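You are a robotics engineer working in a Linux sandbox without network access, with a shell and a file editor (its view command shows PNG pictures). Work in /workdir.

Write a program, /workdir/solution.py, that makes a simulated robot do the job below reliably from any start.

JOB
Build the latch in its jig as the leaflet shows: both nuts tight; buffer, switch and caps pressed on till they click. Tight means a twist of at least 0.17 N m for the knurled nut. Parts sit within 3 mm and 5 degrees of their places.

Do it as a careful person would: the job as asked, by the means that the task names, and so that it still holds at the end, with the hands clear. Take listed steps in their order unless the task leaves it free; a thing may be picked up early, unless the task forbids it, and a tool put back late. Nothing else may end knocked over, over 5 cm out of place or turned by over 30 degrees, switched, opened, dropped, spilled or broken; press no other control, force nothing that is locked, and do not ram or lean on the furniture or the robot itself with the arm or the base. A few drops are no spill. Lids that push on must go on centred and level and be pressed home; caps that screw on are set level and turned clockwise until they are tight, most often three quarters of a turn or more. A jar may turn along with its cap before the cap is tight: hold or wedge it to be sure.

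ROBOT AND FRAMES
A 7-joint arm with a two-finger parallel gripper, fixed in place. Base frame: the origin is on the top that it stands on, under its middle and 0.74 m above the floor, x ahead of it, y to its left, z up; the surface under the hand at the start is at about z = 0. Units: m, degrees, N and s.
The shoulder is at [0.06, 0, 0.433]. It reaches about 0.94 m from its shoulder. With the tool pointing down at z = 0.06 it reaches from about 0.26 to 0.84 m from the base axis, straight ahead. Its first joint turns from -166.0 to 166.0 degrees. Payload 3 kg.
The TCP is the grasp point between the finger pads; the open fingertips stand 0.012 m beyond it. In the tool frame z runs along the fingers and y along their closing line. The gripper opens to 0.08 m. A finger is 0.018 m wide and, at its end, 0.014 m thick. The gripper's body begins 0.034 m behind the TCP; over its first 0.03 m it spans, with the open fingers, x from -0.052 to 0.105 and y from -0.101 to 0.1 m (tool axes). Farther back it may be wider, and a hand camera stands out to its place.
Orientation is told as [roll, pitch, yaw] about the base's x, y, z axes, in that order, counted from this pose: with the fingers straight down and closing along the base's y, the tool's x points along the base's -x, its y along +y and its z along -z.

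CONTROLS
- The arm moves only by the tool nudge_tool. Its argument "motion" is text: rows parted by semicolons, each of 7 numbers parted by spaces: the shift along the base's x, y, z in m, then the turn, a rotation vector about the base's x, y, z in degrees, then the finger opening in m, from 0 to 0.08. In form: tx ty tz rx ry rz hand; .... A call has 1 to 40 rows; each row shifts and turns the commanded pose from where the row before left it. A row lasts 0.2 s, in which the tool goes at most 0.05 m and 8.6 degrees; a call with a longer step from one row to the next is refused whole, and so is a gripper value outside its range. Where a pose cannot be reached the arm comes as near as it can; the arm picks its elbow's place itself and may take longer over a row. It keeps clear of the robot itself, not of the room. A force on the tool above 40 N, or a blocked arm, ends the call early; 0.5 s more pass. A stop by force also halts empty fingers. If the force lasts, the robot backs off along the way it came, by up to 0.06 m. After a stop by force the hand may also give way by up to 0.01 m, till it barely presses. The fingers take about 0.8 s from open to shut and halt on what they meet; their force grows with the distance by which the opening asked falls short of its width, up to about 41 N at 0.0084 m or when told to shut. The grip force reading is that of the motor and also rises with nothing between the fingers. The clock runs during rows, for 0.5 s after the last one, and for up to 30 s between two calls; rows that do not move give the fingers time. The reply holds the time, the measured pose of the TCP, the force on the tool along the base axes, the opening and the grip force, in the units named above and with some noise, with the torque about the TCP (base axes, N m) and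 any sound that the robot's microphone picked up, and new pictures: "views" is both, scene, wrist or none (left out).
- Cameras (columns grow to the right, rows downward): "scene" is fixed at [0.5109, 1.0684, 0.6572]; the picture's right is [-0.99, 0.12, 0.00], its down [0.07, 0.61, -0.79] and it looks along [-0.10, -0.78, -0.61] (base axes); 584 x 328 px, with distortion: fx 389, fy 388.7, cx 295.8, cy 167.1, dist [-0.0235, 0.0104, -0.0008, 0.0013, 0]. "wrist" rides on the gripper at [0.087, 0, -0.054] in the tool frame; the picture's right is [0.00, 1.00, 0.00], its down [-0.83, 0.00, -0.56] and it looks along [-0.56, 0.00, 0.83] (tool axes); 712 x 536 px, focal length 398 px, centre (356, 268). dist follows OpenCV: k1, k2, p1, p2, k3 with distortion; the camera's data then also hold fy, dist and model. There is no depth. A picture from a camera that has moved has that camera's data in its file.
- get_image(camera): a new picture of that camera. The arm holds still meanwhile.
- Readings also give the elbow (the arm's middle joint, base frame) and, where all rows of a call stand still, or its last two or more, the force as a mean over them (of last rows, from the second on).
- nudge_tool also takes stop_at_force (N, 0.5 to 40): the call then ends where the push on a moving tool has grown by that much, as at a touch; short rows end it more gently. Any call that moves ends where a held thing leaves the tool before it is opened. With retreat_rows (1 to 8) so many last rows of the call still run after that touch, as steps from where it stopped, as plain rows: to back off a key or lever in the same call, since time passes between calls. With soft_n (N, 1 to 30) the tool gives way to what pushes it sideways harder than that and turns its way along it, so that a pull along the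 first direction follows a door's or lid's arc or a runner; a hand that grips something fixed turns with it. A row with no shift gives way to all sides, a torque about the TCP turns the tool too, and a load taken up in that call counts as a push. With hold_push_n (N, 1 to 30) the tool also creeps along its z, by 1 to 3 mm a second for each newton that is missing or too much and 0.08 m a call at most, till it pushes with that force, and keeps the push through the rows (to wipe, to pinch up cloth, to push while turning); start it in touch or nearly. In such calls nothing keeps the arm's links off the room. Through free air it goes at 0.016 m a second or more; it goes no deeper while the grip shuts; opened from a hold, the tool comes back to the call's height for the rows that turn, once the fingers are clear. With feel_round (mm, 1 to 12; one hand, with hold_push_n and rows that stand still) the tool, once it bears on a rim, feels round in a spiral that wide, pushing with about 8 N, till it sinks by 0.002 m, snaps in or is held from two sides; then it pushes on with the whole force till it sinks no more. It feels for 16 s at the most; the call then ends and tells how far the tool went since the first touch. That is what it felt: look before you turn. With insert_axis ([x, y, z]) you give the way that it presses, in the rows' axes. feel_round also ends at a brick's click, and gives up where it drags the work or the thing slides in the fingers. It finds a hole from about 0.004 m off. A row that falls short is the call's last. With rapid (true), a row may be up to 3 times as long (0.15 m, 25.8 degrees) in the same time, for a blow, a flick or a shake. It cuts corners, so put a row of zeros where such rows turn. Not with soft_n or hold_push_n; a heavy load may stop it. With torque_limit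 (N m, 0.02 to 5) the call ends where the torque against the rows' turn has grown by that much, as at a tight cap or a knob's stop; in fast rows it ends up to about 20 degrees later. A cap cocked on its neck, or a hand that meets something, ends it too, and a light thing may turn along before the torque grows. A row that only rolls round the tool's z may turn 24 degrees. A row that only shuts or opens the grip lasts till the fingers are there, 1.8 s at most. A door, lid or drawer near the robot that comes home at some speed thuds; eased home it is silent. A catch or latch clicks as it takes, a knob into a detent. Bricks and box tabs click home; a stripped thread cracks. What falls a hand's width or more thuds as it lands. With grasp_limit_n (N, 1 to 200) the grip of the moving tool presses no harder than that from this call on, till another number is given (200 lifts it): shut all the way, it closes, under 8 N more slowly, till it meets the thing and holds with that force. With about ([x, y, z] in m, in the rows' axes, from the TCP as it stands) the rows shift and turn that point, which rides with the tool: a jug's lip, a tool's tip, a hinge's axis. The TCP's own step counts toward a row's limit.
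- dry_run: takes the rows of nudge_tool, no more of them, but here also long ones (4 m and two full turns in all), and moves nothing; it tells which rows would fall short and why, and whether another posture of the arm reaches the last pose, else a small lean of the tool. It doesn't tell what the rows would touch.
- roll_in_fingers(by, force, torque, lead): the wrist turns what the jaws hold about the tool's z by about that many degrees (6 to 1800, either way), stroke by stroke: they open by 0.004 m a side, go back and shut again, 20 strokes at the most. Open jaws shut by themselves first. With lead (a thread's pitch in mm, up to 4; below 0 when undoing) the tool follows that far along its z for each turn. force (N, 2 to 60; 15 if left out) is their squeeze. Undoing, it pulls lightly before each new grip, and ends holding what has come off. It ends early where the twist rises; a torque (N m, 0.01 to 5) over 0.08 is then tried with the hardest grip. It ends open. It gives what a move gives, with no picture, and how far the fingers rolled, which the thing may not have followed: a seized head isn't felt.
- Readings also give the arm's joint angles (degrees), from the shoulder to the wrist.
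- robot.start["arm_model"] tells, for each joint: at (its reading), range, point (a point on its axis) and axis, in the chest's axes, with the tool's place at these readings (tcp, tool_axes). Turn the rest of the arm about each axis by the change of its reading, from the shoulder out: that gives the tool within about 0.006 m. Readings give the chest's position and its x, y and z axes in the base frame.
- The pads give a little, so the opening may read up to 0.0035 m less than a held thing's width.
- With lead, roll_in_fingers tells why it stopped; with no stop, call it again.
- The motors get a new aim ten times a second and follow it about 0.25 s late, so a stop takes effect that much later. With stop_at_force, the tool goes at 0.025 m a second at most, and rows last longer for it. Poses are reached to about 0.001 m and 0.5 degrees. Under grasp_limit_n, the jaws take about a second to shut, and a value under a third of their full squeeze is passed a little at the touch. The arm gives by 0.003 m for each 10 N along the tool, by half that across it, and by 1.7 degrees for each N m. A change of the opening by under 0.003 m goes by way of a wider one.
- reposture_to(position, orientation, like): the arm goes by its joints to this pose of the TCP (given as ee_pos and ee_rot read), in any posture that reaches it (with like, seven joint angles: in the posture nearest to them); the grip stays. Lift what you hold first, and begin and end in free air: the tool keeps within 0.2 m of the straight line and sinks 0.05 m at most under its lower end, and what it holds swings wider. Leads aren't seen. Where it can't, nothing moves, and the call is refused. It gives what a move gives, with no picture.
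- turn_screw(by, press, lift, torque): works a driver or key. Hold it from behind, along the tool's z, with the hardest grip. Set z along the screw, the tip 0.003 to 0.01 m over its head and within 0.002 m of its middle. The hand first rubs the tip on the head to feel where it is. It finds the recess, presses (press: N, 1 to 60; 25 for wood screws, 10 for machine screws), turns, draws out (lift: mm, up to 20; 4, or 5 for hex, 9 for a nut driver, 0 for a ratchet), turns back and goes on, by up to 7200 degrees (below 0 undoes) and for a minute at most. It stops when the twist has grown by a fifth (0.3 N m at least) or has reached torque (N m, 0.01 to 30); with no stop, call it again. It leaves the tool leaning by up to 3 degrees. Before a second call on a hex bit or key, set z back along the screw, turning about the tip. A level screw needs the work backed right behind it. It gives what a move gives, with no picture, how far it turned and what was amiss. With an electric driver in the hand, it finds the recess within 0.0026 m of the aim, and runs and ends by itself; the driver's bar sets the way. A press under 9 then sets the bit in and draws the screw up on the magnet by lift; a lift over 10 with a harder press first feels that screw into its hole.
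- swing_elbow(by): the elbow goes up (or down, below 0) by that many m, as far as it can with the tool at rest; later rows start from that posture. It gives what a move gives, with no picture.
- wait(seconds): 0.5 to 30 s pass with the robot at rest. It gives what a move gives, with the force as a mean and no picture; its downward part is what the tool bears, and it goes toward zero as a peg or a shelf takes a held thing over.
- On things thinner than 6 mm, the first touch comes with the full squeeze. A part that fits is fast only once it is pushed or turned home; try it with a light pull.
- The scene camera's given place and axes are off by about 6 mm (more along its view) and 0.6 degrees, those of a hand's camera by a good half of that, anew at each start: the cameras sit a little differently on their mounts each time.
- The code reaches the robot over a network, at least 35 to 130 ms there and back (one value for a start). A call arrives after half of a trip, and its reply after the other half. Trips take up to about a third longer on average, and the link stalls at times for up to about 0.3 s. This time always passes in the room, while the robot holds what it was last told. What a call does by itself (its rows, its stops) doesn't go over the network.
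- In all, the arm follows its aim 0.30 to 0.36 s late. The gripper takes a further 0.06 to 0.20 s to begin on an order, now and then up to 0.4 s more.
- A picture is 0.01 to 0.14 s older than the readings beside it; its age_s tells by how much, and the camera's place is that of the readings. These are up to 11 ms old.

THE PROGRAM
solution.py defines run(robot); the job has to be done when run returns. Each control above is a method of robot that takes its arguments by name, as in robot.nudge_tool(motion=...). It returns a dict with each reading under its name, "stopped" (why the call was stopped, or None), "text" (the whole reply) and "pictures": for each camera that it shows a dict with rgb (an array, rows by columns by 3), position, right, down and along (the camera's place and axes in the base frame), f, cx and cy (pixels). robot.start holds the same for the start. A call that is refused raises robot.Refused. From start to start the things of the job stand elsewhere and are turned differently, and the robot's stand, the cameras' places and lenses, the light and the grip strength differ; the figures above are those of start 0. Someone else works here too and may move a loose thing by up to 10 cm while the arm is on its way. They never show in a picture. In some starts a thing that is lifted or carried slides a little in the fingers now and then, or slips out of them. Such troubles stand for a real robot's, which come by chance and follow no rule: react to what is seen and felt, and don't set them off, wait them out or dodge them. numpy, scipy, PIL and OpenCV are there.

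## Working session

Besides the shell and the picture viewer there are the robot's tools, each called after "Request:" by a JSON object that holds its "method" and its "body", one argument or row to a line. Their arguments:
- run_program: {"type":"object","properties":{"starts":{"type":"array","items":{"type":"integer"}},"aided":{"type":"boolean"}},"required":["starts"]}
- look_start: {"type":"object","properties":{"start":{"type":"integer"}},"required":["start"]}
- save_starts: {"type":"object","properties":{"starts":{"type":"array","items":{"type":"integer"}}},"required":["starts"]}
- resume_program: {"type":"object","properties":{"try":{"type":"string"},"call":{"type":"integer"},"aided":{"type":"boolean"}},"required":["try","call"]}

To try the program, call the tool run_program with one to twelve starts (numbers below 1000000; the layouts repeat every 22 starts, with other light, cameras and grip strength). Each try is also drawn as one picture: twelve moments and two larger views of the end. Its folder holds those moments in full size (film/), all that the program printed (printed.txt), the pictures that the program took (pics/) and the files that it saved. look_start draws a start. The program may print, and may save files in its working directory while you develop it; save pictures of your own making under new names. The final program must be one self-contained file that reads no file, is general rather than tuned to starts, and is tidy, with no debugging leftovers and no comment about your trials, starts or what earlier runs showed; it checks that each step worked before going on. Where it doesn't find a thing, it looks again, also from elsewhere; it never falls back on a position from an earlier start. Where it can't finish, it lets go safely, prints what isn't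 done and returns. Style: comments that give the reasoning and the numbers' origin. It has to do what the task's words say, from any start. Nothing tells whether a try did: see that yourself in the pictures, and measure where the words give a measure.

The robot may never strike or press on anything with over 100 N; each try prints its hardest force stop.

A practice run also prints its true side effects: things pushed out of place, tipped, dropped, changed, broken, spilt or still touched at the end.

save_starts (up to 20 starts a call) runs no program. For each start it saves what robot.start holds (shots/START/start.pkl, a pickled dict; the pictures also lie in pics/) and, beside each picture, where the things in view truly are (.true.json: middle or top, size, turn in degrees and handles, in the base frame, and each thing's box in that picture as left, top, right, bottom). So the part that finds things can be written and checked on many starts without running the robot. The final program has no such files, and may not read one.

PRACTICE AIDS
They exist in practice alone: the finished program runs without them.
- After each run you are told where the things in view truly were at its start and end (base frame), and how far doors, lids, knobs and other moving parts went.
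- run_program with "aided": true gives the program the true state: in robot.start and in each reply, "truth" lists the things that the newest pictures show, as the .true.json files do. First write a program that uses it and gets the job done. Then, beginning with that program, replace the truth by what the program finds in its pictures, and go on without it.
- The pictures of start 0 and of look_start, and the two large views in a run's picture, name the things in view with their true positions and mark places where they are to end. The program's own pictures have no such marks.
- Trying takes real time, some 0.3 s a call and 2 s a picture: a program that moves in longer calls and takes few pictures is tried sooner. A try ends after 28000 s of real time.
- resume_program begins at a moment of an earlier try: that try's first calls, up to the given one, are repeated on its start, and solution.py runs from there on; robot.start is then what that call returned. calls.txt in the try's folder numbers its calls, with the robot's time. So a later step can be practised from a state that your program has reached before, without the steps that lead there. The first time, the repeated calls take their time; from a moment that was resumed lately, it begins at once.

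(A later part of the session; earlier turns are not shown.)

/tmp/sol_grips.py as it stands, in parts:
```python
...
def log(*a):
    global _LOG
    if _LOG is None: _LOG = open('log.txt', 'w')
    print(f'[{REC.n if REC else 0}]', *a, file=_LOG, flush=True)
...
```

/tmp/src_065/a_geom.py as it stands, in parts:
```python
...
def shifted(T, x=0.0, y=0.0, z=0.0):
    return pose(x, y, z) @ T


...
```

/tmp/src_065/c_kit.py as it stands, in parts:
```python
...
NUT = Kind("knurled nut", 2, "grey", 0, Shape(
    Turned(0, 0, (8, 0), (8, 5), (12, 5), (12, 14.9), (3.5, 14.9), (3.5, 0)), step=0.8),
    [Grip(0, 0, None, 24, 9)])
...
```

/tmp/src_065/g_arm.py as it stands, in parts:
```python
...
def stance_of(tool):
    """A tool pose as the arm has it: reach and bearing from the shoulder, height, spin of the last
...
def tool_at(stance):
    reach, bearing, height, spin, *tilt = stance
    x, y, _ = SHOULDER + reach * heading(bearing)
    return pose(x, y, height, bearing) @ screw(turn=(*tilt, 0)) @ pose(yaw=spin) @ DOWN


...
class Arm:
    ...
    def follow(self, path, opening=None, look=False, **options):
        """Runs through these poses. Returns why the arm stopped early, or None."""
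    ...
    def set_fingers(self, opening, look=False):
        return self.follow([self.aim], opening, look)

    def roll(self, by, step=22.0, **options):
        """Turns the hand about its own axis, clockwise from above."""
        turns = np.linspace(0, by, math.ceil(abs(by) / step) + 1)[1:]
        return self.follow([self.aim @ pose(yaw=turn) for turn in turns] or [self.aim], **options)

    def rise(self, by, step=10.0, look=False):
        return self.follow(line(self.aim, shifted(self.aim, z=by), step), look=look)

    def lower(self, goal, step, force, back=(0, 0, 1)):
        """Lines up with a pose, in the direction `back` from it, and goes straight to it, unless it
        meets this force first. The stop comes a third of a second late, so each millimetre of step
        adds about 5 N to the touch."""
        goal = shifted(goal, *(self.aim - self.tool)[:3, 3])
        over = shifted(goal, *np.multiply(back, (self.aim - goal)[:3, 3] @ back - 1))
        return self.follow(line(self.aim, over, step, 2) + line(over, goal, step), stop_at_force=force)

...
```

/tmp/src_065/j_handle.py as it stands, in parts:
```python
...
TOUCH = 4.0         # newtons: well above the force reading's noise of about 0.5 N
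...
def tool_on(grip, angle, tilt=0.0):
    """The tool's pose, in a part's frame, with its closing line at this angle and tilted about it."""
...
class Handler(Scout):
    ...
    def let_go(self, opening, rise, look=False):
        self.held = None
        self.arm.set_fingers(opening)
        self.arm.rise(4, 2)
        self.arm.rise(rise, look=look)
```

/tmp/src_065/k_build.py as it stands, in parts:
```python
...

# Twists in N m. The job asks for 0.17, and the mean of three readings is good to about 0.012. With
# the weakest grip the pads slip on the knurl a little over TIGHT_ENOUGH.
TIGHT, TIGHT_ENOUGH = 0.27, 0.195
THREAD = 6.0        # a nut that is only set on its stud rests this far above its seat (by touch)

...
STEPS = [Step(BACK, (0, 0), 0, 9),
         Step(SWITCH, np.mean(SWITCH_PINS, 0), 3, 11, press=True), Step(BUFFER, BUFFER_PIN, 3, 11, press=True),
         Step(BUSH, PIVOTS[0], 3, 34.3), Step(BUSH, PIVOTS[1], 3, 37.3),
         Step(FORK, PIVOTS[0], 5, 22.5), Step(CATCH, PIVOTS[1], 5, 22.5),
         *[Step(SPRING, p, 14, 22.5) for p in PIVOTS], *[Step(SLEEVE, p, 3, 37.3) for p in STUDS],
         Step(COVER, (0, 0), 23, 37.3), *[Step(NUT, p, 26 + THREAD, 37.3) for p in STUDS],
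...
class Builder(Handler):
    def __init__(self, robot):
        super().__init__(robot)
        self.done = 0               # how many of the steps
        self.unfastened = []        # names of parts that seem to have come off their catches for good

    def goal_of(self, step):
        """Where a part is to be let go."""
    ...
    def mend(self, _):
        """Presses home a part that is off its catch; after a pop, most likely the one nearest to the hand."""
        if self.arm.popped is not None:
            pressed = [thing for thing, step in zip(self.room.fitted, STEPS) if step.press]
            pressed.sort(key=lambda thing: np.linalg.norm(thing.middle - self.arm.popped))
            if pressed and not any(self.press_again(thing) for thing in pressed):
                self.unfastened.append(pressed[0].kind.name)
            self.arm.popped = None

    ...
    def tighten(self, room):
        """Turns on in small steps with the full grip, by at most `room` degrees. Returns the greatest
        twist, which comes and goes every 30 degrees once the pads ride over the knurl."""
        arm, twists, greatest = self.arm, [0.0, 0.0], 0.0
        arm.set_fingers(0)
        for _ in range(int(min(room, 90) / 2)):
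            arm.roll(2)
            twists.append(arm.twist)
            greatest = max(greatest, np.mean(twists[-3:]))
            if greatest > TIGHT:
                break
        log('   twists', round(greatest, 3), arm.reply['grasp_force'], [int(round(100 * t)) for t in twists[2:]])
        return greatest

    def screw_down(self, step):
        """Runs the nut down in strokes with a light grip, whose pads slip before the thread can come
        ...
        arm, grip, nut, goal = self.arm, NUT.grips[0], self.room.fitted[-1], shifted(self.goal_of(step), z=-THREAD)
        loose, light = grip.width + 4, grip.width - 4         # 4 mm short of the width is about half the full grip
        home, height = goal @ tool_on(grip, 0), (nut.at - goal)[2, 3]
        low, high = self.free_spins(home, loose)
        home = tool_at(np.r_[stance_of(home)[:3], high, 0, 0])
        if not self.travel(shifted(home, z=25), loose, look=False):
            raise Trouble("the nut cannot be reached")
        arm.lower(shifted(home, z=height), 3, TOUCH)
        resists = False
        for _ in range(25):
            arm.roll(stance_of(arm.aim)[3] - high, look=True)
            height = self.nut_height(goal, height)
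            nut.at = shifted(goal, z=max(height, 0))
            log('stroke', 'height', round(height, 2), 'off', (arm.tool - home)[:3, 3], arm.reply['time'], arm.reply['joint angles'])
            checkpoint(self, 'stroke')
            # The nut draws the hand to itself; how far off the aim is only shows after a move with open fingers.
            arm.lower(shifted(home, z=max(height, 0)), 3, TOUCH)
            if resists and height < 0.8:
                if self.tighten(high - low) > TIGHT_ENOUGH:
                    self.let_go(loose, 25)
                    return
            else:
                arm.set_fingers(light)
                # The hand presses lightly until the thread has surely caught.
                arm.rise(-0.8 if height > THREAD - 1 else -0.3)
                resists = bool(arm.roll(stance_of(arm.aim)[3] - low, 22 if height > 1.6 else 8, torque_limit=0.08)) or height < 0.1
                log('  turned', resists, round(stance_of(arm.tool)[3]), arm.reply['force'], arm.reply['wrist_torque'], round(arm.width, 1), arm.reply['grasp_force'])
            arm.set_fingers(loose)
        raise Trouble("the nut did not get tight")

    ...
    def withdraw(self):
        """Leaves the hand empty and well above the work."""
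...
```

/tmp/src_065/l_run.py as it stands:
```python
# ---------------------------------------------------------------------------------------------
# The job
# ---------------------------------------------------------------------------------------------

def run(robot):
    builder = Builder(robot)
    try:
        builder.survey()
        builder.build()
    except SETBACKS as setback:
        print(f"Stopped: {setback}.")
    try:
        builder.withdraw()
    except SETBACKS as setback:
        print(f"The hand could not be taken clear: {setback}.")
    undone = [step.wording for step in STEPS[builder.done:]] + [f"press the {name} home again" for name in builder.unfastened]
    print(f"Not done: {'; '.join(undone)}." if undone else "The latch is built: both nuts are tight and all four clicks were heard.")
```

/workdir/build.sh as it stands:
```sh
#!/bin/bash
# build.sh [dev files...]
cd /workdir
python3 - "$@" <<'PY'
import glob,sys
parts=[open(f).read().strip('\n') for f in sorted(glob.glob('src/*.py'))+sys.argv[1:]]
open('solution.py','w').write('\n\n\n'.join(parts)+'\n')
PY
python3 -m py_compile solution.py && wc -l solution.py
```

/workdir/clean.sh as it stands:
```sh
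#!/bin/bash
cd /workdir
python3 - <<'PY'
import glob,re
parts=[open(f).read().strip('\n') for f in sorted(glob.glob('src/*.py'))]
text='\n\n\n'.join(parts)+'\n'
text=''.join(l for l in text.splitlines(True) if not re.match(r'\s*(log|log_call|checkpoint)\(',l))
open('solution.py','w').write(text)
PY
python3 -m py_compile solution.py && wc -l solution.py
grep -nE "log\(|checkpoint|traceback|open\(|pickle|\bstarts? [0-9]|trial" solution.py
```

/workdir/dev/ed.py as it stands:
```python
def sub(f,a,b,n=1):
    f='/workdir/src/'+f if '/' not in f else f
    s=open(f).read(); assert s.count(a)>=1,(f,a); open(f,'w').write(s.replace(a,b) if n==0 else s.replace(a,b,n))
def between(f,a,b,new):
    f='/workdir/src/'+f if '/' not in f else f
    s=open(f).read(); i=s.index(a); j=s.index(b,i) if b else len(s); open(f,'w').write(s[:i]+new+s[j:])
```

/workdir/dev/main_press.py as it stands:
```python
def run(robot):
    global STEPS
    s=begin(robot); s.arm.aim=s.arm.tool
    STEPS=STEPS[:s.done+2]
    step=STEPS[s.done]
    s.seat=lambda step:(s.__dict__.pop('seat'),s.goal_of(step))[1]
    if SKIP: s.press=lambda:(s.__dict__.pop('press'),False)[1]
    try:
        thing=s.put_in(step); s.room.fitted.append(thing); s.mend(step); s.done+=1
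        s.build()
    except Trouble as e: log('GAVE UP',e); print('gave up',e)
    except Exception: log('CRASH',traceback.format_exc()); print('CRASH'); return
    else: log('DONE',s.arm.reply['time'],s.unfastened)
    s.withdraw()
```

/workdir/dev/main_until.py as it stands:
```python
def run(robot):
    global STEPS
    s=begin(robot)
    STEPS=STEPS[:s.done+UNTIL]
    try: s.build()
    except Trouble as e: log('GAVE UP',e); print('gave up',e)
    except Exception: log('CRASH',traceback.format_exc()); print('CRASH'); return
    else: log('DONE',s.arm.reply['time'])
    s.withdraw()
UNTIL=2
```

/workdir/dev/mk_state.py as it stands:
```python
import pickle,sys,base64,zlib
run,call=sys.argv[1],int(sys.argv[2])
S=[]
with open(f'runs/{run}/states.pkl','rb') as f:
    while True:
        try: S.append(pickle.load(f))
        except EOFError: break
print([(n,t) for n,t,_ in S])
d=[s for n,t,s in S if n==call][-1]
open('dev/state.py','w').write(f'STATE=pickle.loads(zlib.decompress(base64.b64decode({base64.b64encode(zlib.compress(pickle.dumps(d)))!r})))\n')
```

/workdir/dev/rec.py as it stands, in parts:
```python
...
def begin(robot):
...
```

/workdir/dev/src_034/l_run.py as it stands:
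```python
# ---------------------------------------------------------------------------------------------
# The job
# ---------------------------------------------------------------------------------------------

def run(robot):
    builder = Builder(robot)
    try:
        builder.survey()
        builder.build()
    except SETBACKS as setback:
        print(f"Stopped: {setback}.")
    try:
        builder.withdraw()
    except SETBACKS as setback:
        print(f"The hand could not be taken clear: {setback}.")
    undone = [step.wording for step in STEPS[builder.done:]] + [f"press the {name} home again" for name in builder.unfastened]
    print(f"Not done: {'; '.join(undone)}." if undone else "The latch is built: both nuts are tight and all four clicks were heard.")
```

```bash
cd /workdir && cat > /tmp/a.py <<'E'
import re,glob,numpy as np
np.set_printoptions(linewidth=200,precision=1,suppress=True)
L=open('runs/065_start102/log.txt').read()
T=[eval(m) for m in re.findall(r'twists \S+ \S+ (\[.*\])',L)]
for t in T: print(' '.join(f'{x:2d}' for x in t))
print()
for d in sorted(glob.glob('runs/0[3-6]*_start*')):
    try: L=open(d+'/log.txt').read()
    except: continue
    M=re.findall(r'twists (\S+) (\S+) (\[.*\])',L)
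    M=[(float(a),float(b),eval(c)) for a,b,c in M if float(b)<25.5]
    if M and '102' not in d: print(d[5:],[(a,b,len(c),round(np.mean(c[-20:]),1)) for a,b,c in M])
E
python3 /tmp/a.py
```

```text
 2  9  8  9  8 13 11 16 15 17 18 15 21 13 10 14  9 12  6  4  5  4  0  2  8 11 21 22 15 11 14  9 14  8  9  4  7  3  4  6 12 15 19  3 20
15 11 12 13  9  6  9  3  4  1  6 14 17 21 19 18  6 13 10  7  3  6  4  4  4  2 14 17 18 19 17 15 12 13 12 11  9  5  2  6  2  8 12 17 20
16  8 14 11 10  5  6  4  4  5  5  5  9 15 18 18 13 18 13 12 11  4  4  4 -3  0  6 11  8 19 19 20 18 17 14 11  7 10  9 -3  7 -6  6 10 10
15 19 18 13 13  5 11  6  4  6  4  5  5  8 13 17 21 19 16 15 13  8  9  6  4  7  0  2  7 14 17 18 11 10 11 12 15 10  8  4  5  4  2  2 11
17 19 19 18 18 12 18 17  5  4  1  2  1  4  9 12 13 20 19 17 14 10 14  6  6  9  2  3  0  6 15 11 20 14 13 16 14 11 11  9  7  6  3  6  5
10 12 19 20 20 13 15 12  7  8 10  6 -1  0  1  8 15 18 21 19 15 15 16 13 10  8  5  6  4  5  9 11 16 21 14 18 14 13 14  8 10  8  3  7  4
 8 10 10  9 10 15 15 15 18 18 19 14 12 14  9 14 12 -3  6  7  2  5 -2  8 10 13 17 15 13 13 11 13 14  6  5  4  7  3  6 11 13 18 19 16 13
12 13 14 -1  8  6  5  1 -2  6  9 13 22 22 14 15 16  9 10  9  5  7 -2  2  3 11 10 16 18 15 17 15 16 17 13  8  7  5  5 -2  6  6 15 10 17
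18 18 19 12  9  9  8  6  9  0  2  5 12 15 22 17 17 14 12 14  5  7  3  2  3  2  5 12 16 19 18 12 16 10 16 11 12  7  6  5  0  6  5 13 14
17 19 11 13 14 12 11  8  2  2  1  0  9 12 13 17 18 12 13 17 12  5  8  3  2 -4 -2  6 14  8 20 21 11 19 15 14 13 10 11  8  5 -1  3  7 11
21 21 16 18  6 14 16 11  9 10  5  6  1  2  7 20 19 19 14 17 14 14  9 10  8  3  2 -5  8  8 12 16 24 17 13 13 14 11 11 11  5  6  1  2  6
15 18 22 20 17 14 14 14  7 12  7 10  3  0  5 17 17 22 19 17 11 11 11 10  7  8  2  5  1 10 12 16 14 15 18 18 13 12  9  6  6  6  7 -3  7

031_start56 [(0.197, 20.4, 45, np.float64(10.6)), (0.21, 19.6, 45, np.float64(11.2)), (0.2, 20.0, 45, np.float64(12.3)), (0.22, 20.3, 45, np.float64(12.2)), (0.203, 19.6, 45, np.float64(13.3)), (0.22, 19.4, 45, np.float64(11.1))]
031_start57 [(0.237, 22.3, 45, np.float64(12.0)), (0.22, 23.0, 45, np.float64(14.6))]
048_start71 [(0.21, 21.1, 45, np.float64(13.8)), (0.233, 21.3, 45, np.float64(13.7))]
048_start75 [(0.283, 23.9, 32, np.float64(19.4)), (0.28, 24.6, 18, np.float64(16.4))]
059_start77 [(0.273, 24.0, 30, np.float64(19.2)), (0.283, 24.0, 41, np.float64(19.2))]
059_start79 [(0.257, 23.1, 45, np.float64(15.2)), (0.26, 23.2, 45, np.float64(16.8))]
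059_start80 [(0.253, 20.9, 45, np.float64(15.8)), (0.24, 21.0, 45, np.float64(14.6))]
059_start90 [(0.207, 20.1, 45, np.float64(13.6)), (0.237, 20.2, 45, np.float64(12.0))]
063_start94 [(0.223, 24.3, 45, np.float64(13.2)), (0.23, 23.9, 45, np.float64(10.2))]
063_start95 [(0.243, 21.8, 45, np.float64(13.4)), (0.233, 22.4, 45, np.float64(12.2))]
063_start96 [(0.237, 24.5, 45, np.float64(13.8)), (0.23, 24.0, 45, np.float64(13.0))]
063_start99 [(0.243, 24.8, 45, np.float64(15.0)), (0.22, 24.8, 45, np.float64(12.4))]
065_start100 [(0.257, 22.6, 45, np.float64(14.0)), (0.277, 23.2, 21, np.float64(14.0))]
065_start108 [(0.237, 20.8, 45, np.float64(14.8)), (0.23, 21.1, 45, np.float64(12.4))]
```

```bash
cd /workdir && f=$(ls shots/*/pics/*wrist.true.json | head -1); head -c 700 $f; echo; grep -E "^\[(3[4-9][0-9]|40[0-5])\]" runs/065_start102/log.txt | cut -c1-120; grep -c refused runs/065_start102/log.txt
```

```text
{"time_s": 0.0, "things": [{"name": "back plate", "centre": [0.457, 0.548, 0.019], "size": [0.146, 0.058, 0.037], "yaw": -99.0, "tilt": 0, "foot_top_z": [0.0, 0.037]}, {"name": "forked claw", "centre": [0.63, 0.275, 0.005], "size": [0.052, 0.043, 0.009], "yaw": 109.0, "tilt": 0, "foot_top_z": [0.0, 0.009], "box": [697, 269, 712, 298]}, {"name": "pawl", "centre": [0.362, 0.32, 0.014], "size": [0.045, 0.034, 0.027], "yaw": 72.0, "tilt": 0, "foot_top_z": [0.0, 0.027]}, {"name": "flanged bush", "centre": [0.711, 0.427, 0.01], "size": [0.02, 0.02, 0.02], "yaw": 153.0, "tilt": 0, "foot_top_z": [0.0, 0.02]}, {"name": "coil spring", "centre": [0.399, 0.403, 0.004], "size": [0.019, 0.019, 0.009], "ya
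[340] stroke height 1.2 off [ 0.26 -0.4   1.6 ] 663.1 [-0.9, 42.3, 28.9, 130.7, -62.2, 21.7, -135.5]
[340] checkpoint stroke
[344]   turned False -90 [0.7, 3.2, 0.7] [0.0, 0.03, 0.1] 23.8 11.9
[346] stroke height 0.4 off [0.46 0.   1.5 ] 679.3 [-0.6, 42.3, 28.8, 130.6, -62.3, 21.8, -135.3]
[346] checkpoint stroke
[350]    stopped: stopped in row 3: the torque grew by the amount asked; the commanded pose is now the measured one
[350]   turned True 175 [0.2, -1.1, -0.1] [-0.01, 0.01, -0.06] 24.0 13.1
[352] stroke height 0.4 off [ 0.36  0.3  -0.1 ] 686.3 [-0.8, 42.7, 28.9, 130.4, -62.4, 21.8, -136.0]
[352] checkpoint stroke
[399]    twists 0.193 20.4 [2, 9, 8, 9, 8, 13, 11, 16, 15, 17, 18, 15, 21, 13, 10, 14, 9, 12, 6, 4, 5, 4, 0, 2, 8, 11, 2
[401] stroke height -0.2 off [ 1.26  0.6  -0.4 ] 734.4 [-1.5, 43.1, 29.7, 130.1, -62.5, 22.6, -136.0]
[401] checkpoint stroke
0
```

```bash
cd /workdir && python3 dev/mk_state.py 065_start102 401 >/dev/null; cat > dev/main_twist.py <<'E'
def run(robot):
    s=begin(robot); arm=s.arm
    goal=shifted(s.goal_of(STEPS[s.done-1]),z=-THREAD); grip=NUT.grips[0]
    home=tool_at(np.r_[stance_of(goal@tool_on(grip,0))[:3],180,0,0])
    def yaw():
        arm.roll(stance_of(arm.aim)[3]-180,look=True)
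        t=arm.reply.get('truth'); t=t['things'] if isinstance(t,dict) else t
        return [x['yaw'] for x in t if 'nut' in x['name'] and x['centre'][2]>0.04]
    log('start',yaw())
    for step,limit in ((3,0.2),(3,0.23),(8,0.2),(8,0.23),(22,0.2),(22,0.23),(22,0.27),(22,None),(22,None)):
        arm.lower(home,3,TOUCH); arm.set_fingers(0); arm.follow([arm.aim]*3)
        st=arm.roll(90 if limit else 240,step,**({'torque_limit':limit} if limit else {}))
        a=180-stance_of(arm.tool)[3]; tw=arm.twist
        arm.set_fingers(28)
        log(step,limit,bool(st),round(a),tw,yaw())
E
./build.sh dev/rec.py dev/state.py dev/main_twist.py
```

```text
2330 solution.py
```

Request:
{"method": "resume_program", "body": {
  "try": "065_start102",
  "call": 401,
  "aided": true
}}

```text
start 102: the program ran to its end; ended at 843 s after 55 calls; force stops 0; side effects: none; picture: runs/066_start102/film.png
truly, at the start (base frame, m): back plate middle [0.288, 0.321, 0.019], turned 17.0 degrees; forked claw middle [0.517, 0.074, 0.005], turned -71.0 degrees; pawl middle [0.711, 0.054, 0.014], turned 27.0 degrees; flanged bush middle [0.302, 0.178, 0.01], turned -127.0 degrees; coil spring middle [0.629, 0.198, 0.004], turned 73.0 degrees; spacer sleeve middle [0.448, 0.133, 0.01], turned 73.0 degrees; flanged bush middle [0.392, 0.102, 0.01], turned 141.0 degrees; coil spring middle [0.4, 0.182, 0.004], turned -145.0 degrees; spacer sleeve middle [0.559, 0.165, 0.01], turned 98.0 degrees; cover plate middle [0.721, 0.326, 0.01], turned -22.0 degrees; release lever middle [0.763, 0.166, 0.011], turned -69.0 degrees; rubber buffer middle [0.26, 0.035, 0.008], turned -77.0 degrees; sensor switch middle [0.563, 0.363, 0.008], turned -140.0 degrees; knurled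 nut middle [0.6, 0.078, 0.008], turned -154.0 degrees; push cap middle [0.691, 0.16, 0.007], turned 115.0 degrees; knurled nut middle [0.862, 0.249, 0.008], turned 174.0 degrees
truly, at the end (base frame, m): back plate middle [0.5, 0.28, 0.039], turned 0.0 degrees; forked claw middle [0.484, 0.274, 0.029], turned 0.0 degrees; pawl middle [0.526, 0.28, 0.039], turned 0.0 degrees; flanged bush middle [0.53, 0.285, 0.033], turned 178.0 degrees; cover plate middle [0.5, 0.279, 0.053], turned 0.0 degrees; release lever middle [0.763, 0.166, 0.011], turned -69.0 degrees; sensor switch middle [0.444, 0.263, 0.031], turned 178.0 degrees; knurled nut middle [0.6, 0.078, 0.008], turned -154.0 degrees; push cap middle [0.691, 0.16, 0.007], turned 115.0 degrees; knurled nut middle [0.439, 0.289, 0.053], turned 176.0 degrees; push cap middle [0.471, 0.188, 0.007], turned -141.0 degrees; leaflet middle [0.4, 0.584, 0.133], turned 15.0 degrees
```

```bash
cd /workdir && grep -v "stopped:" runs/066_start102/log.txt | cut -c1-120
```

```text
[1] start [-180.0]
[7] 3 0.2 False 89 0.11 [179.0]
[13] 3 0.23 False 89 0.22 [178.0]
[19] 8 0.2 False 89 0.15 [177.0]
[25] 8 0.23 False 89 0.2 [177.0]
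[31] 22 0.2 True 89 0.08 [177.0]
[37] 22 0.23 False 89 0.21 [177.0]
[43] 22 0.27 False 89 0.22 [176.0]
[49] 22 None False 240 0.16 [176.0]
[55] 22 None False 240 0.12 [176.0]
```

```bash
cd /workdir && cat > /tmp/e.py <<'E'
exec(open('/workdir/dev/ed.py').read())
between('k_build.py','# Twists in N m.','THREAD =','''# Twists in N m: what the job asks for, what one pass must show (it is good to about 0.012), and where
# the turning ends. With a weak grip the pads slip on the knurl short of SURELY_TIGHT; the mean of several passes then counts.
TIGHT, SURELY_TIGHT, FIRM = 0.17, 0.21, 0.27
''')
sub('k_build.py','if greatest > TIGHT:','if greatest > FIRM:')
sub('k_build.py','''        resists = False
        for _ in range(25):''','''        resists, twists = False, []
        for _ in range(25):''')
sub('k_build.py','''                if self.tighten(high - low) > TIGHT_ENOUGH:
                    self.let_go(loose, 25)
                    return
''','''                twists.append(self.tighten(high - low))
                seated = [twist for twist in twists if twist > 0.7 * TIGHT]
                if twists[-1] > SURELY_TIGHT or len(seated) == 5:
                    if twists[-1] <= SURELY_TIGHT and np.mean(seated[1:]) < TIGHT + 0.005:
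                        self.flaws.append("make sure that the nuts are tight, as the pads slip on them")
                    self.let_go(loose, 25)
                    return
''')
sub('k_build.py','''        self.unfastened = []        # names of parts that seem to have come off their catches for good''',
'''        self.flaws = []             # what is left to do on parts that are in place''')
sub('k_build.py','''self.unfastened.append(pressed[0].kind.name)''','''self.flaws.append(f"press the {pressed[0].kind.name} home")''')
sub('l_run.py''' if False else 'l_run.py',''' + [f"press the {name} home again" for name in builder.unfastened]''',''' + builder.flaws''')
E
python3 /tmp/e.py; sed -i 's/s.unfastened/s.flaws/' dev/main_press.py; sed -i "s/else: log('DONE',s.arm.reply\['time'\])/else: log('DONE',s.arm.reply['time'],s.flaws)/" dev/main_mech.py dev/main_until.py; grep -n "TIGHT\|unfastened" src/*.py; for r in 065_start108 065_start113; do grep -B7 "buffer did not go on" runs/$r/log.txt | cut -c1-150; done; grep -B6 "pawl did not go on" runs/065_start111/log.txt | cut -c1-150
```

```text
src/k_build.py:6:# the turning ends. With a weak grip the pads slip on the knurl short of SURELY_TIGHT; the mean of several passes then counts.
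src/k_build.py:7:TIGHT, SURELY_TIGHT, FIRM = 0.17, 0.21, 0.27
src/k_build.py:234:                seated = [twist for twist in twists if twist > 0.7 * TIGHT]
src/k_build.py:235:                if twists[-1] > SURELY_TIGHT or len(seated) == 5:
src/k_build.py:236:                    if twists[-1] <= SURELY_TIGHT and np.mean(seated[1:]) < TIGHT + 0.005:
[99]   plate [ 0.37 -0.38] 0.01 0.72 576
[99] over [468.26  59.57  40.78 -59.38   0.12  -0.01] early 0.0 room -0.5 [74.7, 32.5, -10.2, 137.8, 27.8, 11.5, 38.5]
[101] seat err [ 1.85 -0.97 12.22] [-0.17 -0.19  0.1 ] [0.1, -0.4, -0.3] height 12.2
[101] checkpoint seat rubber buffer
[102]   grip 13.0 [0. 0. 0.] moved [0.02 0.03 0.01] [-0.17  0.16  0.  ] 0.93
[103]    stopped: stopped in row 3: it sank and bears again, or is held from two sides; the commanded pose is now the measured one
[103] felt err (tool axes) [ 4.46 -1.85 -3.61] height 3.6
[103] TROUBLE the rubber buffer did not go on [292.7 401.9  44.4] 13.0 
[90]   plate [-0.19 -0.37] 0.05 0.77 584
[90] over [522.89  74.83  40.47 -74.72   0.01   0.33] early 0.0 room -0.1 [85.2, 36.0, -7.8, 128.4, 16.3, 16.2, 63.2]
[92] seat err [ 0.27 -0.47  6.93] [-0.19 -0.1  -0.11] [1.1, -0.4, 1.3] height 6.9
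[92] checkpoint seat rubber buffer
[93]   grip 13.2 [0. 0. 0.] moved [ 0.03 -0.14  0.05] [-0.09  0.24  0.  ] 0.76
[94]    stopped: stopped in row 3: it sank and bears again, or is held from two sides; the commanded pose is now the measured one
[94] felt err (tool axes) [ 4.15  0.1  -6.82] height 6.8
[94] TROUBLE the rubber buffer did not go on [192.7 504.8  47.3] 13.100000000000001 
[176] over [436.89  61.45  51.21 -72.05  -0.4   -0.09] early 0.0 room 1.9 [76.7, 29.0, -9.3, 143.6, 30.3, 8.8, 49.4]
[178] seat err [-1.31  1.74 16.99] [-0.08 -0.08  0.2 ] [0.0, 0.8, -1.0] height 17.0
[178] checkpoint seat pawl
[179]   grip 4.1 [ 0.  0. -2.] moved [0.12 0.   0.08] [ 0.41 -2.26  0.82] 0.82
[180]    stopped: stopped in row 3: it sank and bears again, or is held from two sides; the commanded pose is now the measured one
[180] felt err (tool axes) [ 0.4   1.27 -7.29] height 8.1
[180] TROUBLE the pawl did not go on [268.6 385.1  58.5] 4.1000000000000005 
```

```bash
cd /workdir && cat > dev/main_nut.py <<'E'
def run(robot):
    s=begin(robot); s.arm.rise(25)
    s.screw_down(STEPS[s.done-1]); log('DONE',s.flaws); s.withdraw()
E
./build.sh dev/rec.py dev/state.py dev/main_nut.py
```

```text
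2322 solution.py
```

Request:
{"method": "resume_program", "body": {
  "try": "065_start102",
  "call": 401
}}

```text
start 102: the program ran to its end; ended at 990 s after 263 calls; force stops 0; side effects: none; picture: runs/067_start102/film.png
truly, at the start (base frame, m): back plate middle [0.288, 0.321, 0.019], turned 17.0 degrees; forked claw middle [0.517, 0.074, 0.005], turned -71.0 degrees; pawl middle [0.711, 0.054, 0.014], turned 27.0 degrees; flanged bush middle [0.302, 0.178, 0.01], turned -127.0 degrees; coil spring middle [0.629, 0.198, 0.004], turned 73.0 degrees; spacer sleeve middle [0.448, 0.133, 0.01], turned 73.0 degrees; flanged bush middle [0.392, 0.102, 0.01], turned 141.0 degrees; coil spring middle [0.4, 0.182, 0.004], turned -145.0 degrees; spacer sleeve middle [0.559, 0.165, 0.01], turned 98.0 degrees; cover plate middle [0.721, 0.326, 0.01], turned -22.0 degrees; release lever middle [0.763, 0.166, 0.011], turned -69.0 degrees; rubber buffer middle [0.26, 0.035, 0.008], turned -77.0 degrees; sensor switch middle [0.563, 0.363, 0.008], turned -140.0 degrees; knurled nut middle [0.6, 0.078, 0.008], turned -154.0 degrees; push cap middle [0.691, 0.16, 0.007], turned 115.0 degrees; knurled nut middle [0.862, 0.249, 0.008], turned 174.0 degrees
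truly, at the end (base frame, m): back plate middle [0.5, 0.279, 0.039], turned 0.0 degrees; forked claw middle [0.484, 0.273, 0.029], turned 0.0 degrees; pawl middle [0.526, 0.28, 0.039], turned 1.0 degrees; cover plate middle [0.5, 0.279, 0.053], turned 0.0 degrees; release lever middle [0.763, 0.166, 0.011], turned -69.0 degrees; sensor switch middle [0.444, 0.262, 0.031], turned 179.0 degrees; knurled nut middle [0.6, 0.078, 0.008], turned -154.0 degrees; push cap middle [0.691, 0.16, 0.007], turned 115.0 degrees; knurled nut middle [0.439, 0.288, 0.053], turned 170.0 degrees; push cap middle [0.471, 0.188, 0.007], turned -141.0 degrees; leaflet middle [0.4, 0.584, 0.133], turned 15.0 degrees
```

```bash
cd /workdir && cut -c1-70 runs/067_start102/log.txt | grep -v checkpoint; ./clean.sh; python3 - <<'E'
import ast,sys
src=open('/workdir/solution.py').read(); tree=ast.parse(src)
# names assigned in a function but never read, and top-level names or methods never used
for f in ast.walk(tree):
    if isinstance(f,ast.FunctionDef):
        st={n.id for n in ast.walk(f) if isinstance(n,ast.Name) and isinstance(n.ctx,ast.Store)}|{a.arg for a in f.args.args}
        ld={n.id for n in ast.walk(f) if isinstance(n,ast.Name) and isinstance(n.ctx,ast.Load)}
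        u=st-ld-{'_','self'}
        if u: print('unused in',f.name,u)
used={n.id for n in ast.walk(tree) if isinstance(n,ast.Name) and isinstance(n.ctx,ast.Load)}|{n.attr for n in ast.walk(tree) if isinstance(n,ast.Attribute) and isinstance(n.ctx,ast.Load)}
for n in ast.walk(tree):
    if isinstance(n,(ast.FunctionDef,ast.ClassDef)) and n.name not in used and not n.name.startswith('__'): print('never used',n.name)
    if isinstance(n,ast.Attribute) and isinstance(n.ctx,ast.Store) and n.attr not in used: print('attr never read',n.attr)
for n in tree.body:
    if isinstance(n,ast.Assign):
        for t in ast.walk(n):
            if isinstance(t,ast.Name) and isinstance(t.ctx,ast.Store) and t.id not in used: print('const unused',t.id)
print(max(len(l) for l in src.splitlines()))
E
```

```text
[5] stroke height -0.1 off [0.76 1.1  0.  ] 741.2 [-1.5, 43.0, 29.7, 1
[9]    stopped: stopped in row 2: the torque grew by the amount asked;
[9]   turned True 179 [-0.4, 0.7, 0.8] [-0.04, 0.02, -0.04] 24.4 15.2
[11] stroke height -0.1 off [-0.64 -0.3  -0.5 ] 748.2 [-1.7, 43.0, 29.
[58]    twists 0.183 19.8 [17, 12, 12, 6, 9, 6, 8, 7, 2, 6, 8, 13, 17,
[60] stroke height 0.3 off [-0.54 -0.7   0.3 ] 794.9 [-2.2, 43.1, 30.1
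[107]    twists 0.177 20.2 [15, 17, 16, 12, 14, 11, 7, 9, 4, 1, 0, 7, 
[109] stroke height 0.3 off [1.36 0.4  0.1 ] 841.7 [-2.3, 43.3, 30.3, 
[156]    twists 0.207 20.0 [25, 18, 19, 12, 9, 11, 14, 5, 2, -5, 1, 3,
[158] stroke height 0.2 off [0.46 0.7  0.1 ] 892.3 [-2.4, 43.4, 30.5, 
[205]    twists 0.2 20.2 [15, 19, 24, 17, 15, 18, 13, 12, 11, 5, 3, 6,
[207] stroke height 0.0 off [ 0.86 -0.2   1.1 ] 938.3 [-3.0, 43.3, 30.
[254]    twists 0.193 19.9 [13, 18, 21, 15, 16, 11, 16, 14, 8, 12, 7, 
[257] DONE []
2217 solution.py
541:        logs = np.log(cv2.GaussianBlur(self.smooth, (0, 0), 0.5) + 4)
138
```

```bash
cd /workdir && ./clean.sh && wc -l solution.py && python3 -c "import ast;ast.parse(open('solution.py').read())" && ls runs | tail -5
```

```text
2217 solution.py
541:        logs = np.log(cv2.GaussianBlur(self.smooth, (0, 0), 0.5) + 4)
2217 solution.py
065_start111
065_start112
065_start113
066_start102
067_start102
```

Request:
{"method": "run_program", "body": {
  "starts": [114,115,116,117,118,119]
}}

```text
start 114: the program ran to its end; ended at 925 s after 488 calls; force stops 0; side effects: none; picture: runs/068_start114/film.png
truly, at the start (base frame, m): back plate middle [0.339, 0.311, 0.019], turned -109.0 degrees; forked claw middle [0.674, 0.246, 0.005], turned 54.0 degrees; pawl middle [0.56, 0.362, 0.014], turned -42.0 degrees; flanged bush middle [0.435, 0.112, 0.01], turned -58.0 degrees; coil spring middle [0.588, 0.183, 0.004], turned 154.0 degrees; spacer sleeve middle [0.257, 0.099, 0.01], turned 162.0 degrees; flanged bush middle [0.474, 0.379, 0.01], turned 44.0 degrees; coil spring middle [0.562, 0.072, 0.004], turned -127.0 degrees; spacer sleeve middle [0.271, 0.482, 0.01], turned -103.0 degrees; cover plate middle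 [0.714, 0.348, 0.01], turned 164.0 degrees; release lever middle [0.817, 0.228, 0.011], turned -141.0 degrees; rubber buffer middle [0.293, 0.146, 0.008], turned 101.0 degrees; sensor switch middle [0.448, 0.445, 0.008], turned 15.0 degrees; knurled nut middle [0.484, 0.164, 0.008], turned -37.0 degrees; push cap middle [0.567, 0.448, 0.007], turned 109.0 degrees; knurled nut middle [0.74, 0.084, 0.008], turned -92.0 degrees
truly, at the end (base frame, m): back plate middle [0.5, 0.28, 0.039], turned 0.0 degrees; forked claw middle [0.484, 0.275, 0.029], turned 0.0 degrees; pawl middle [0.525, 0.282, 0.039], turned 1.0 degrees; cover plate middle [0.499, 0.28, 0.053], turned 0.0 degrees; release lever middle [0.537, 0.294, 0.056], turned 0.0 degrees; knurled nut middle [0.56, 0.267, 0.053], turned -59.0 degrees; push cap middle [0.472, 0.282, 0.054], turned 69.0 degrees; knurled nut middle [0.439, 0.289, 0.053], turned -91.0 degrees; push cap middle [0.53, 0.286, 0.057], turned -26.0 degrees; leaflet middle [0.523, 0.594, 0.133], turned -7.0 degrees
The latch is built: both nuts are tight and all four clicks were heard.

start 115: the program ran to its end; ended at 1093 s after 587 calls; force stops 0; side effects: none; picture: runs/068_start115/film.png
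truly, at the start (base frame, m): back plate middle [0.352, -0.227, 0.019], turned 117.0 degrees; forked claw middle [0.477, -0.365, 0.005], turned -111.0 degrees; pawl middle [0.83, -0.226, 0.014], turned -124.0 degrees; flanged bush middle [0.301, -0.008, 0.01], turned 87.0 degrees; coil spring middle [0.708, -0.06, 0.004], turned 34.0 degrees; spacer sleeve middle [0.324, -0.084, 0.01], turned 64.0 degrees; flanged bush middle [0.61, -0.034, 0.01], turned 109.0 degrees; coil spring middle [0.575, -0.33, 0.004], turned -48.0 degrees; spacer sleeve middle [0.354, 0.03, 0.01], turned -180.0 degrees; cover plate middle [0.665, -0.247, 0.01], turned -109.0 degrees; release lever middle [0.673, -0.466, 0.011], turned 117.0 degrees; rubber buffer middle [0.393, 0.014, 0.008], turned 173.0 degrees; sensor switch middle [0.392, 0.145, 0.008], turned 34.0 degrees; knurled nut middle [0.815, -0.364, 0.008], turned 132.0 degrees; push cap middle [0.382, -0.134, 0.007], turned 45.0 degrees; knurled nut middle [0.791, -0.288, 0.008], turned 42.0 degrees
truly, at the end (base frame, m): back plate middle [0.516, -0.12, 0.039], turned -45.0 degrees; forked claw middle [0.501, -0.112, 0.029], turned -45.0 degrees; pawl middle [0.535, -0.138, 0.039], turned -45.0 degrees; spacer sleeve middle [0.549, -0.172, 0.033], turned 54.0 degrees; cover plate middle [0.515, -0.12, 0.053], turned -45.0 degrees; release lever middle [0.551, -0.136, 0.056], turned -45.0 degrees; knurled nut middle [0.549, -0.172, 0.053], turned 120.0 degrees; push cap middle [0.541, -0.137, 0.057], turned 20.0 degrees; knurled nut middle [0.479, -0.07, 0.053], turned 66.0 degrees; push cap middle [0.498, -0.099, 0.054], turned 171.0 degrees; leaflet middle [0.757, 0.086, 0.133], turned -45.0 degrees
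The latch is built: both nuts are tight and all four clicks were heard.

start 116: the program ran to its end; ended at 1057 s after 534 calls; force stops 0; side effects: none; picture: runs/068_start116/film.png
truly, at the start (base frame, m): back plate middle [0.694, 0.25, 0.019], turned 18.0 degrees; forked claw middle [0.299, 0.073, 0.005], turned 11.0 degrees; pawl middle [0.305, 0.241, 0.014], turned 24.0 degrees; flanged bush middle [0.525, 0.387, 0.01], turned 88.0 degrees; coil spring middle [0.297, -0.25, 0.004], turned 8.0 degrees; spacer sleeve middle [0.403, 0.141, 0.01], turned -166.0 degrees; flanged bush middle [0.55, 0.323, 0.01], turned -36.0 degrees; coil spring middle [0.437, -0.257, 0.004], turned 7.0 degrees; spacer sleeve middle [0.553, 0.212, 0.01], turned -143.0 degrees; cover plate middle [0.345, -0.107, 0.01], turned 41.0 degrees; release lever middle [0.279, -0.322, 0.011], turned -32.0 degrees; rubber buffer middle [0.531, 0.009, 0.008], turned -163.0 degrees; sensor switch middle [0.348, 0.111, 0.008], turned -88.0 degrees; knurled nut middle [0.44, -0.175, 0.008], turned -99.0 degrees; push cap middle [0.478, 0.289, 0.007], turned -98.0 degrees; knurled nut middle [0.166, -0.225, 0.008], turned -179.0 degrees
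truly, at the end (base frame, m): back plate middle [0.481, 0.085, 0.039], turned -135.0 degrees; forked claw middle [0.489, 0.1, 0.029], turned -135.0 degrees; pawl middle [0.463, 0.066, 0.039], turned -135.0 degrees; cover plate middle [0.481, 0.085, 0.053], turned -136.0 degrees; release lever middle [0.465, 0.049, 0.056], turned -135.0 degrees; knurled nut middle [0.531, 0.121, 0.053], turned -90.0 degrees; push cap middle [0.502, 0.103, 0.054], turned 2.0 degrees; knurled nut middle [0.429, 0.052, 0.053], turned -160.0 degrees; push cap middle [0.464, 0.06, 0.057], turned -164.0 degrees; leaflet middle [0.731, -0.083, 0.133], turned -140.0 degrees
The latch is built: both nuts are tight and all four clicks were heard.

start 117: the program ran to its end; ended at 1082 s after 586 calls; force stops 0; side effects: none; picture: runs/068_start117/film.png
truly, at the start (base frame, m): back plate middle [0.713, 0.46, 0.019], turned -75.0 degrees; forked claw middle [0.595, 0.099, 0.005], turned -91.0 degrees; pawl middle [0.414, -0.02, 0.014], turned 92.0 degrees; flanged bush middle [0.286, 0.178, 0.01], turned -139.0 degrees; coil spring middle [0.182, -0.154, 0.004], turned 57.0 degrees; spacer sleeve middle [0.786, 0.248, 0.01], turned -87.0 degrees; flanged bush middle [0.508, 0.312, 0.01], turned -147.0 degrees; coil spring middle [0.424, -0.158, 0.004], turned -152.0 degrees; spacer sleeve middle [0.382, 0.191, 0.01], turned 29.0 degrees; cover plate middle [0.304, -0.039, 0.01], turned -37.0 degrees; release lever middle [0.218, 0.144, 0.011], turned -159.0 degrees; rubber buffer middle [0.45, 0.235, 0.008], turned -87.0 degrees; sensor switch middle [0.392, 0.445, 0.008], turned 101.0 degrees; knurled nut middle [0.201, -0.052, 0.008], turned 113.0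 degrees; push cap middle [0.291, 0.253, 0.007], turned 78.0 degrees; knurled nut middle [0.329, 0.15, 0.008], turned -56.0 degrees
truly, at the end (base frame, m): back plate middle [0.481, 0.156, 0.039], turned -135.0 degrees; forked claw middle [0.488, 0.171, 0.029], turned -135.0 degrees; pawl middle [0.464, 0.137, 0.039], turned -138.0 degrees; cover plate middle [0.481, 0.156, 0.053], turned -136.0 degrees; release lever middle [0.464, 0.12, 0.056], turned -137.0 degrees; knurled nut middle [0.531, 0.192, 0.053], turned 40.0 degrees; push cap middle [0.464, 0.13, 0.057], turned 23.0 degrees; knurled nut middle [0.429, 0.123, 0.053], turned -90.0 degrees; push cap middle [0.502, 0.174, 0.054], turned 3.0 degrees; leaflet middle [0.704, -0.042, 0.133], turned -138.0 degrees
The latch is built: both nuts are tight and all four clicks were heard.

start 118: the program ran to its end; ended at 955 s after 487 calls; force stops 0; side effects: none; picture: runs/068_start118/film.png
truly, at the start (base frame, m): back plate middle [0.723, 0.156, 0.019], turned -106.0 degrees; forked claw middle [0.342, 0.237, 0.005], turned -15.0 degrees; pawl middle [0.297, -0.161, 0.014], turned 143.0 degrees; flanged bush middle [0.599, 0.088, 0.01], turned -163.0 degrees; coil spring middle [0.399, 0.168, 0.004], turned -25.0 degrees; spacer sleeve middle [0.461, 0.161, 0.01], turned 165.0 degrees; flanged bush middle [0.65, 0.233, 0.01], turned 106.0 degrees; coil spring middle [0.528, -0.045, 0.004], turned 139.0 degrees; spacer sleeve middle [0.56, 0.357, 0.01], turned -146.0 degrees; cover plate middle [0.437, -0.059, 0.01], turned 146.0 degrees; release lever middle [0.188, -0.111, 0.011], turned -177.0 degrees; rubber buffer middle [0.692, 0.258, 0.008], turned 128.0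 degrees; sensor switch middle [0.596, 0.278, 0.008], turned -49.0 degrees; knurled nut middle [0.329, -0.089, 0.008], turned 14.0 degrees; push cap middle [0.63, 0.059, 0.007], turned -95.0 degrees; knurled nut middle [0.183, -0.283, 0.008], turned 34.0 degrees
truly, at the end (base frame, m): back plate middle [0.481, 0.084, 0.039], turned -135.0 degrees; forked claw middle [0.488, 0.099, 0.029], turned -135.0 degrees; pawl middle [0.463, 0.065, 0.039], turned -134.0 degrees; spacer sleeve middle [0.53, 0.121, 0.033], turned -156.0 degrees; cover plate middle [0.481, 0.085, 0.053], turned -135.0 degrees; release lever middle [0.465, 0.049, 0.056], turned -134.0 degrees; sensor switch middle [0.508, 0.136, 0.031], turned -134.0 degrees; knurled nut middle [0.429, 0.051, 0.053], turned 7.0 degrees; push cap middle [0.502, 0.103, 0.054], turned -115.0 degrees; knurled nut middle [0.53, 0.121, 0.053], turned 85.0 degrees; push cap middle [0.464, 0.059, 0.057], turned 175.0 degrees; leaflet middle [0.615, -0.202, 0.133], turned -143.0 degrees
The latch is built: both nuts are tight and all four clicks were heard.

start 119: the program ran to its end; ended at 1001 s after 564 calls; force stops 0; side effects: none; picture: runs/068_start119/film.png
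truly, at the start (base frame, m): back plate middle [0.743, 0.23, 0.019], turned 112.0 degrees; forked claw middle [0.365, 0.067, 0.005], turned 82.0 degrees; pawl middle [0.252, 0.053, 0.014], turned 123.0 degrees; flanged bush middle [0.467, 0.262, 0.01], turned 15.0 degrees; coil spring middle [0.461, -0.187, 0.004], turned 132.0 degrees; spacer sleeve middle [0.486, 0.215, 0.01], turned 174.0 degrees; flanged bush middle [0.543, 0.355, 0.01], turned -168.0 degrees; coil spring middle [0.28, 0.244, 0.004], turned -171.0 degrees; spacer sleeve middle [0.835, 0.297, 0.01], turned -98.0 degrees; cover plate middle [0.447, -0.032, 0.01], turned 125.0 degrees; release lever middle [0.273, -0.132, 0.011], turned -6.0 degrees; rubber buffer middle [0.637, 0.05, 0.008], turned -163.0 degrees; sensor switch middle [0.81, 0.379, 0.008], turned -63.0 degrees; knurled nut middle [0.411, 0.241, 0.008], turned 115.0 degrees; push cap middle [0.599, 0.002, 0.007], turned 129.0 degrees; knurled nut middle [0.233, -0.204, 0.008], turned -6.0 degrees
truly, at the end (base frame, m): back plate middle [0.552, 0.155, 0.039], turned -135.0 degrees; forked claw middle [0.559, 0.17, 0.029], turned -134.0 degrees; pawl middle [0.535, 0.136, 0.039], turned -135.0 degrees; cover plate middle [0.552, 0.156, 0.053], turned -135.0 degrees; release lever middle [0.536, 0.119, 0.056], turned -136.0 degrees; sensor switch middle [0.579, 0.207, 0.031], turned -135.0 degrees; knurled nut middle [0.601, 0.192, 0.053], turned 72.0 degrees; push cap middle [0.573, 0.174, 0.054], turned 158.0 degrees; knurled nut middle [0.5, 0.122, 0.053], turned 33.0 degrees; push cap middle [0.535, 0.13, 0.057], turned 70.0 degrees; leaflet middle [0.762, -0.041, 0.133], turned -138.0 degrees
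The latch is built: both nuts are tight and all four clicks were heard.
```

View /workdir/runs/068_start115/film.png

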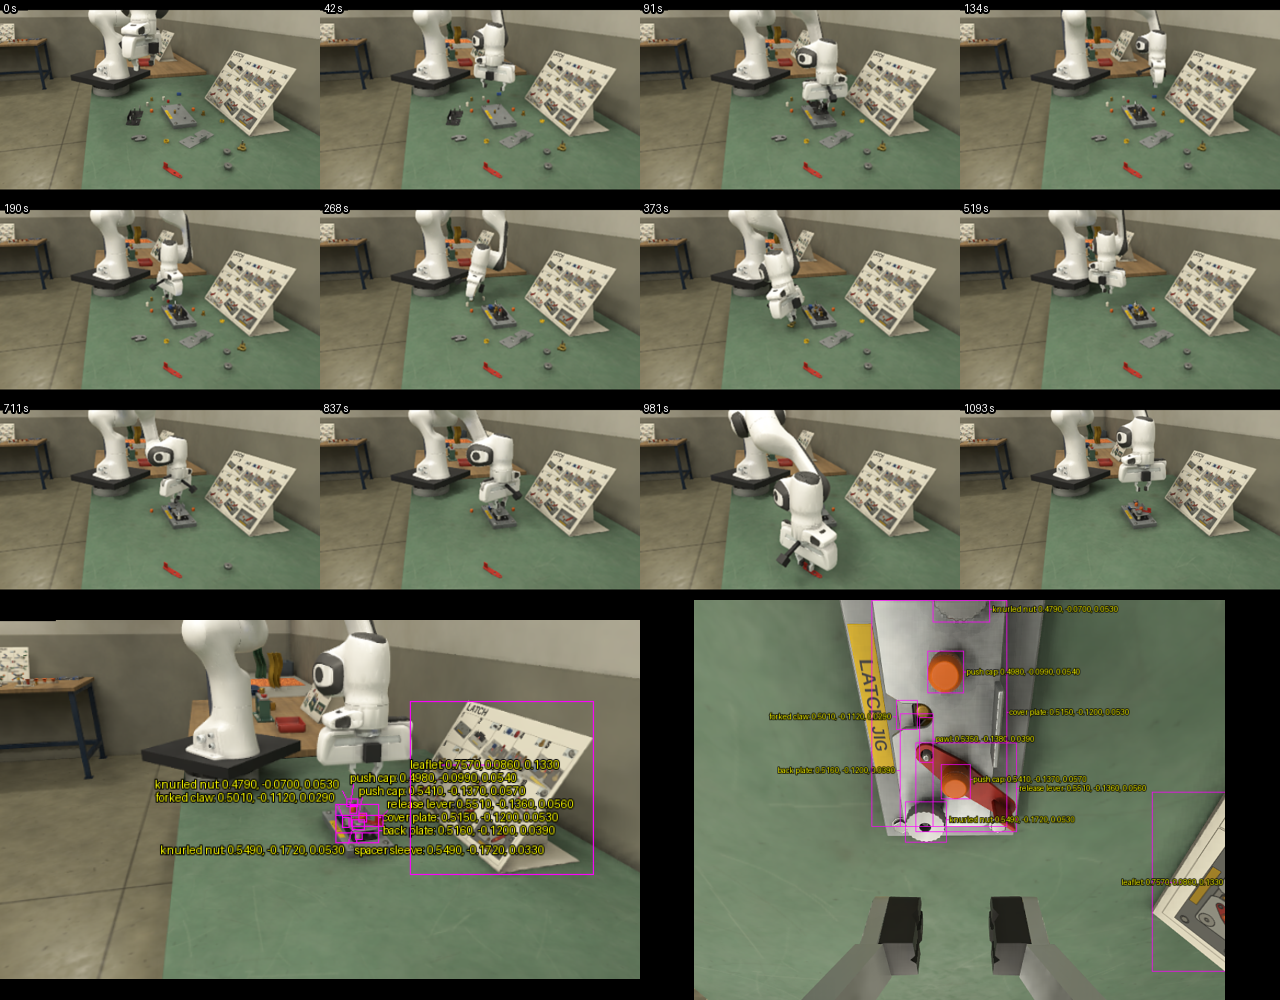

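```bash
cd /workdir && for d in runs/068_start*; do echo $d; cat $d/printed.txt; done; ls runs/068_start115; ls runs/068_start115/film
```

```text
runs/068_start114
The latch is built: both nuts are tight and all four clicks were heard.
runs/068_start115
The latch is built: both nuts are tight and all four clicks were heard.
runs/068_start116
The latch is built: both nuts are tight and all four clicks were heard.
runs/068_start117
The latch is built: both nuts are tight and all four clicks were heard.
runs/068_start118
The latch is built: both nuts are tight and all four clicks were heard.
runs/068_start119
The latch is built: both nuts are tight and all four clicks were heard.
calls.txt
film
film.png
pics
printed.txt
solution.py
00_0s.png
01_42s.png
02_91s.png
03_134s.png
04_190s.png
05_268s.png
06_373s.png
07_519s.png
08_711s.png
09_837s.png
10_981s.png
11_1093s.png
```

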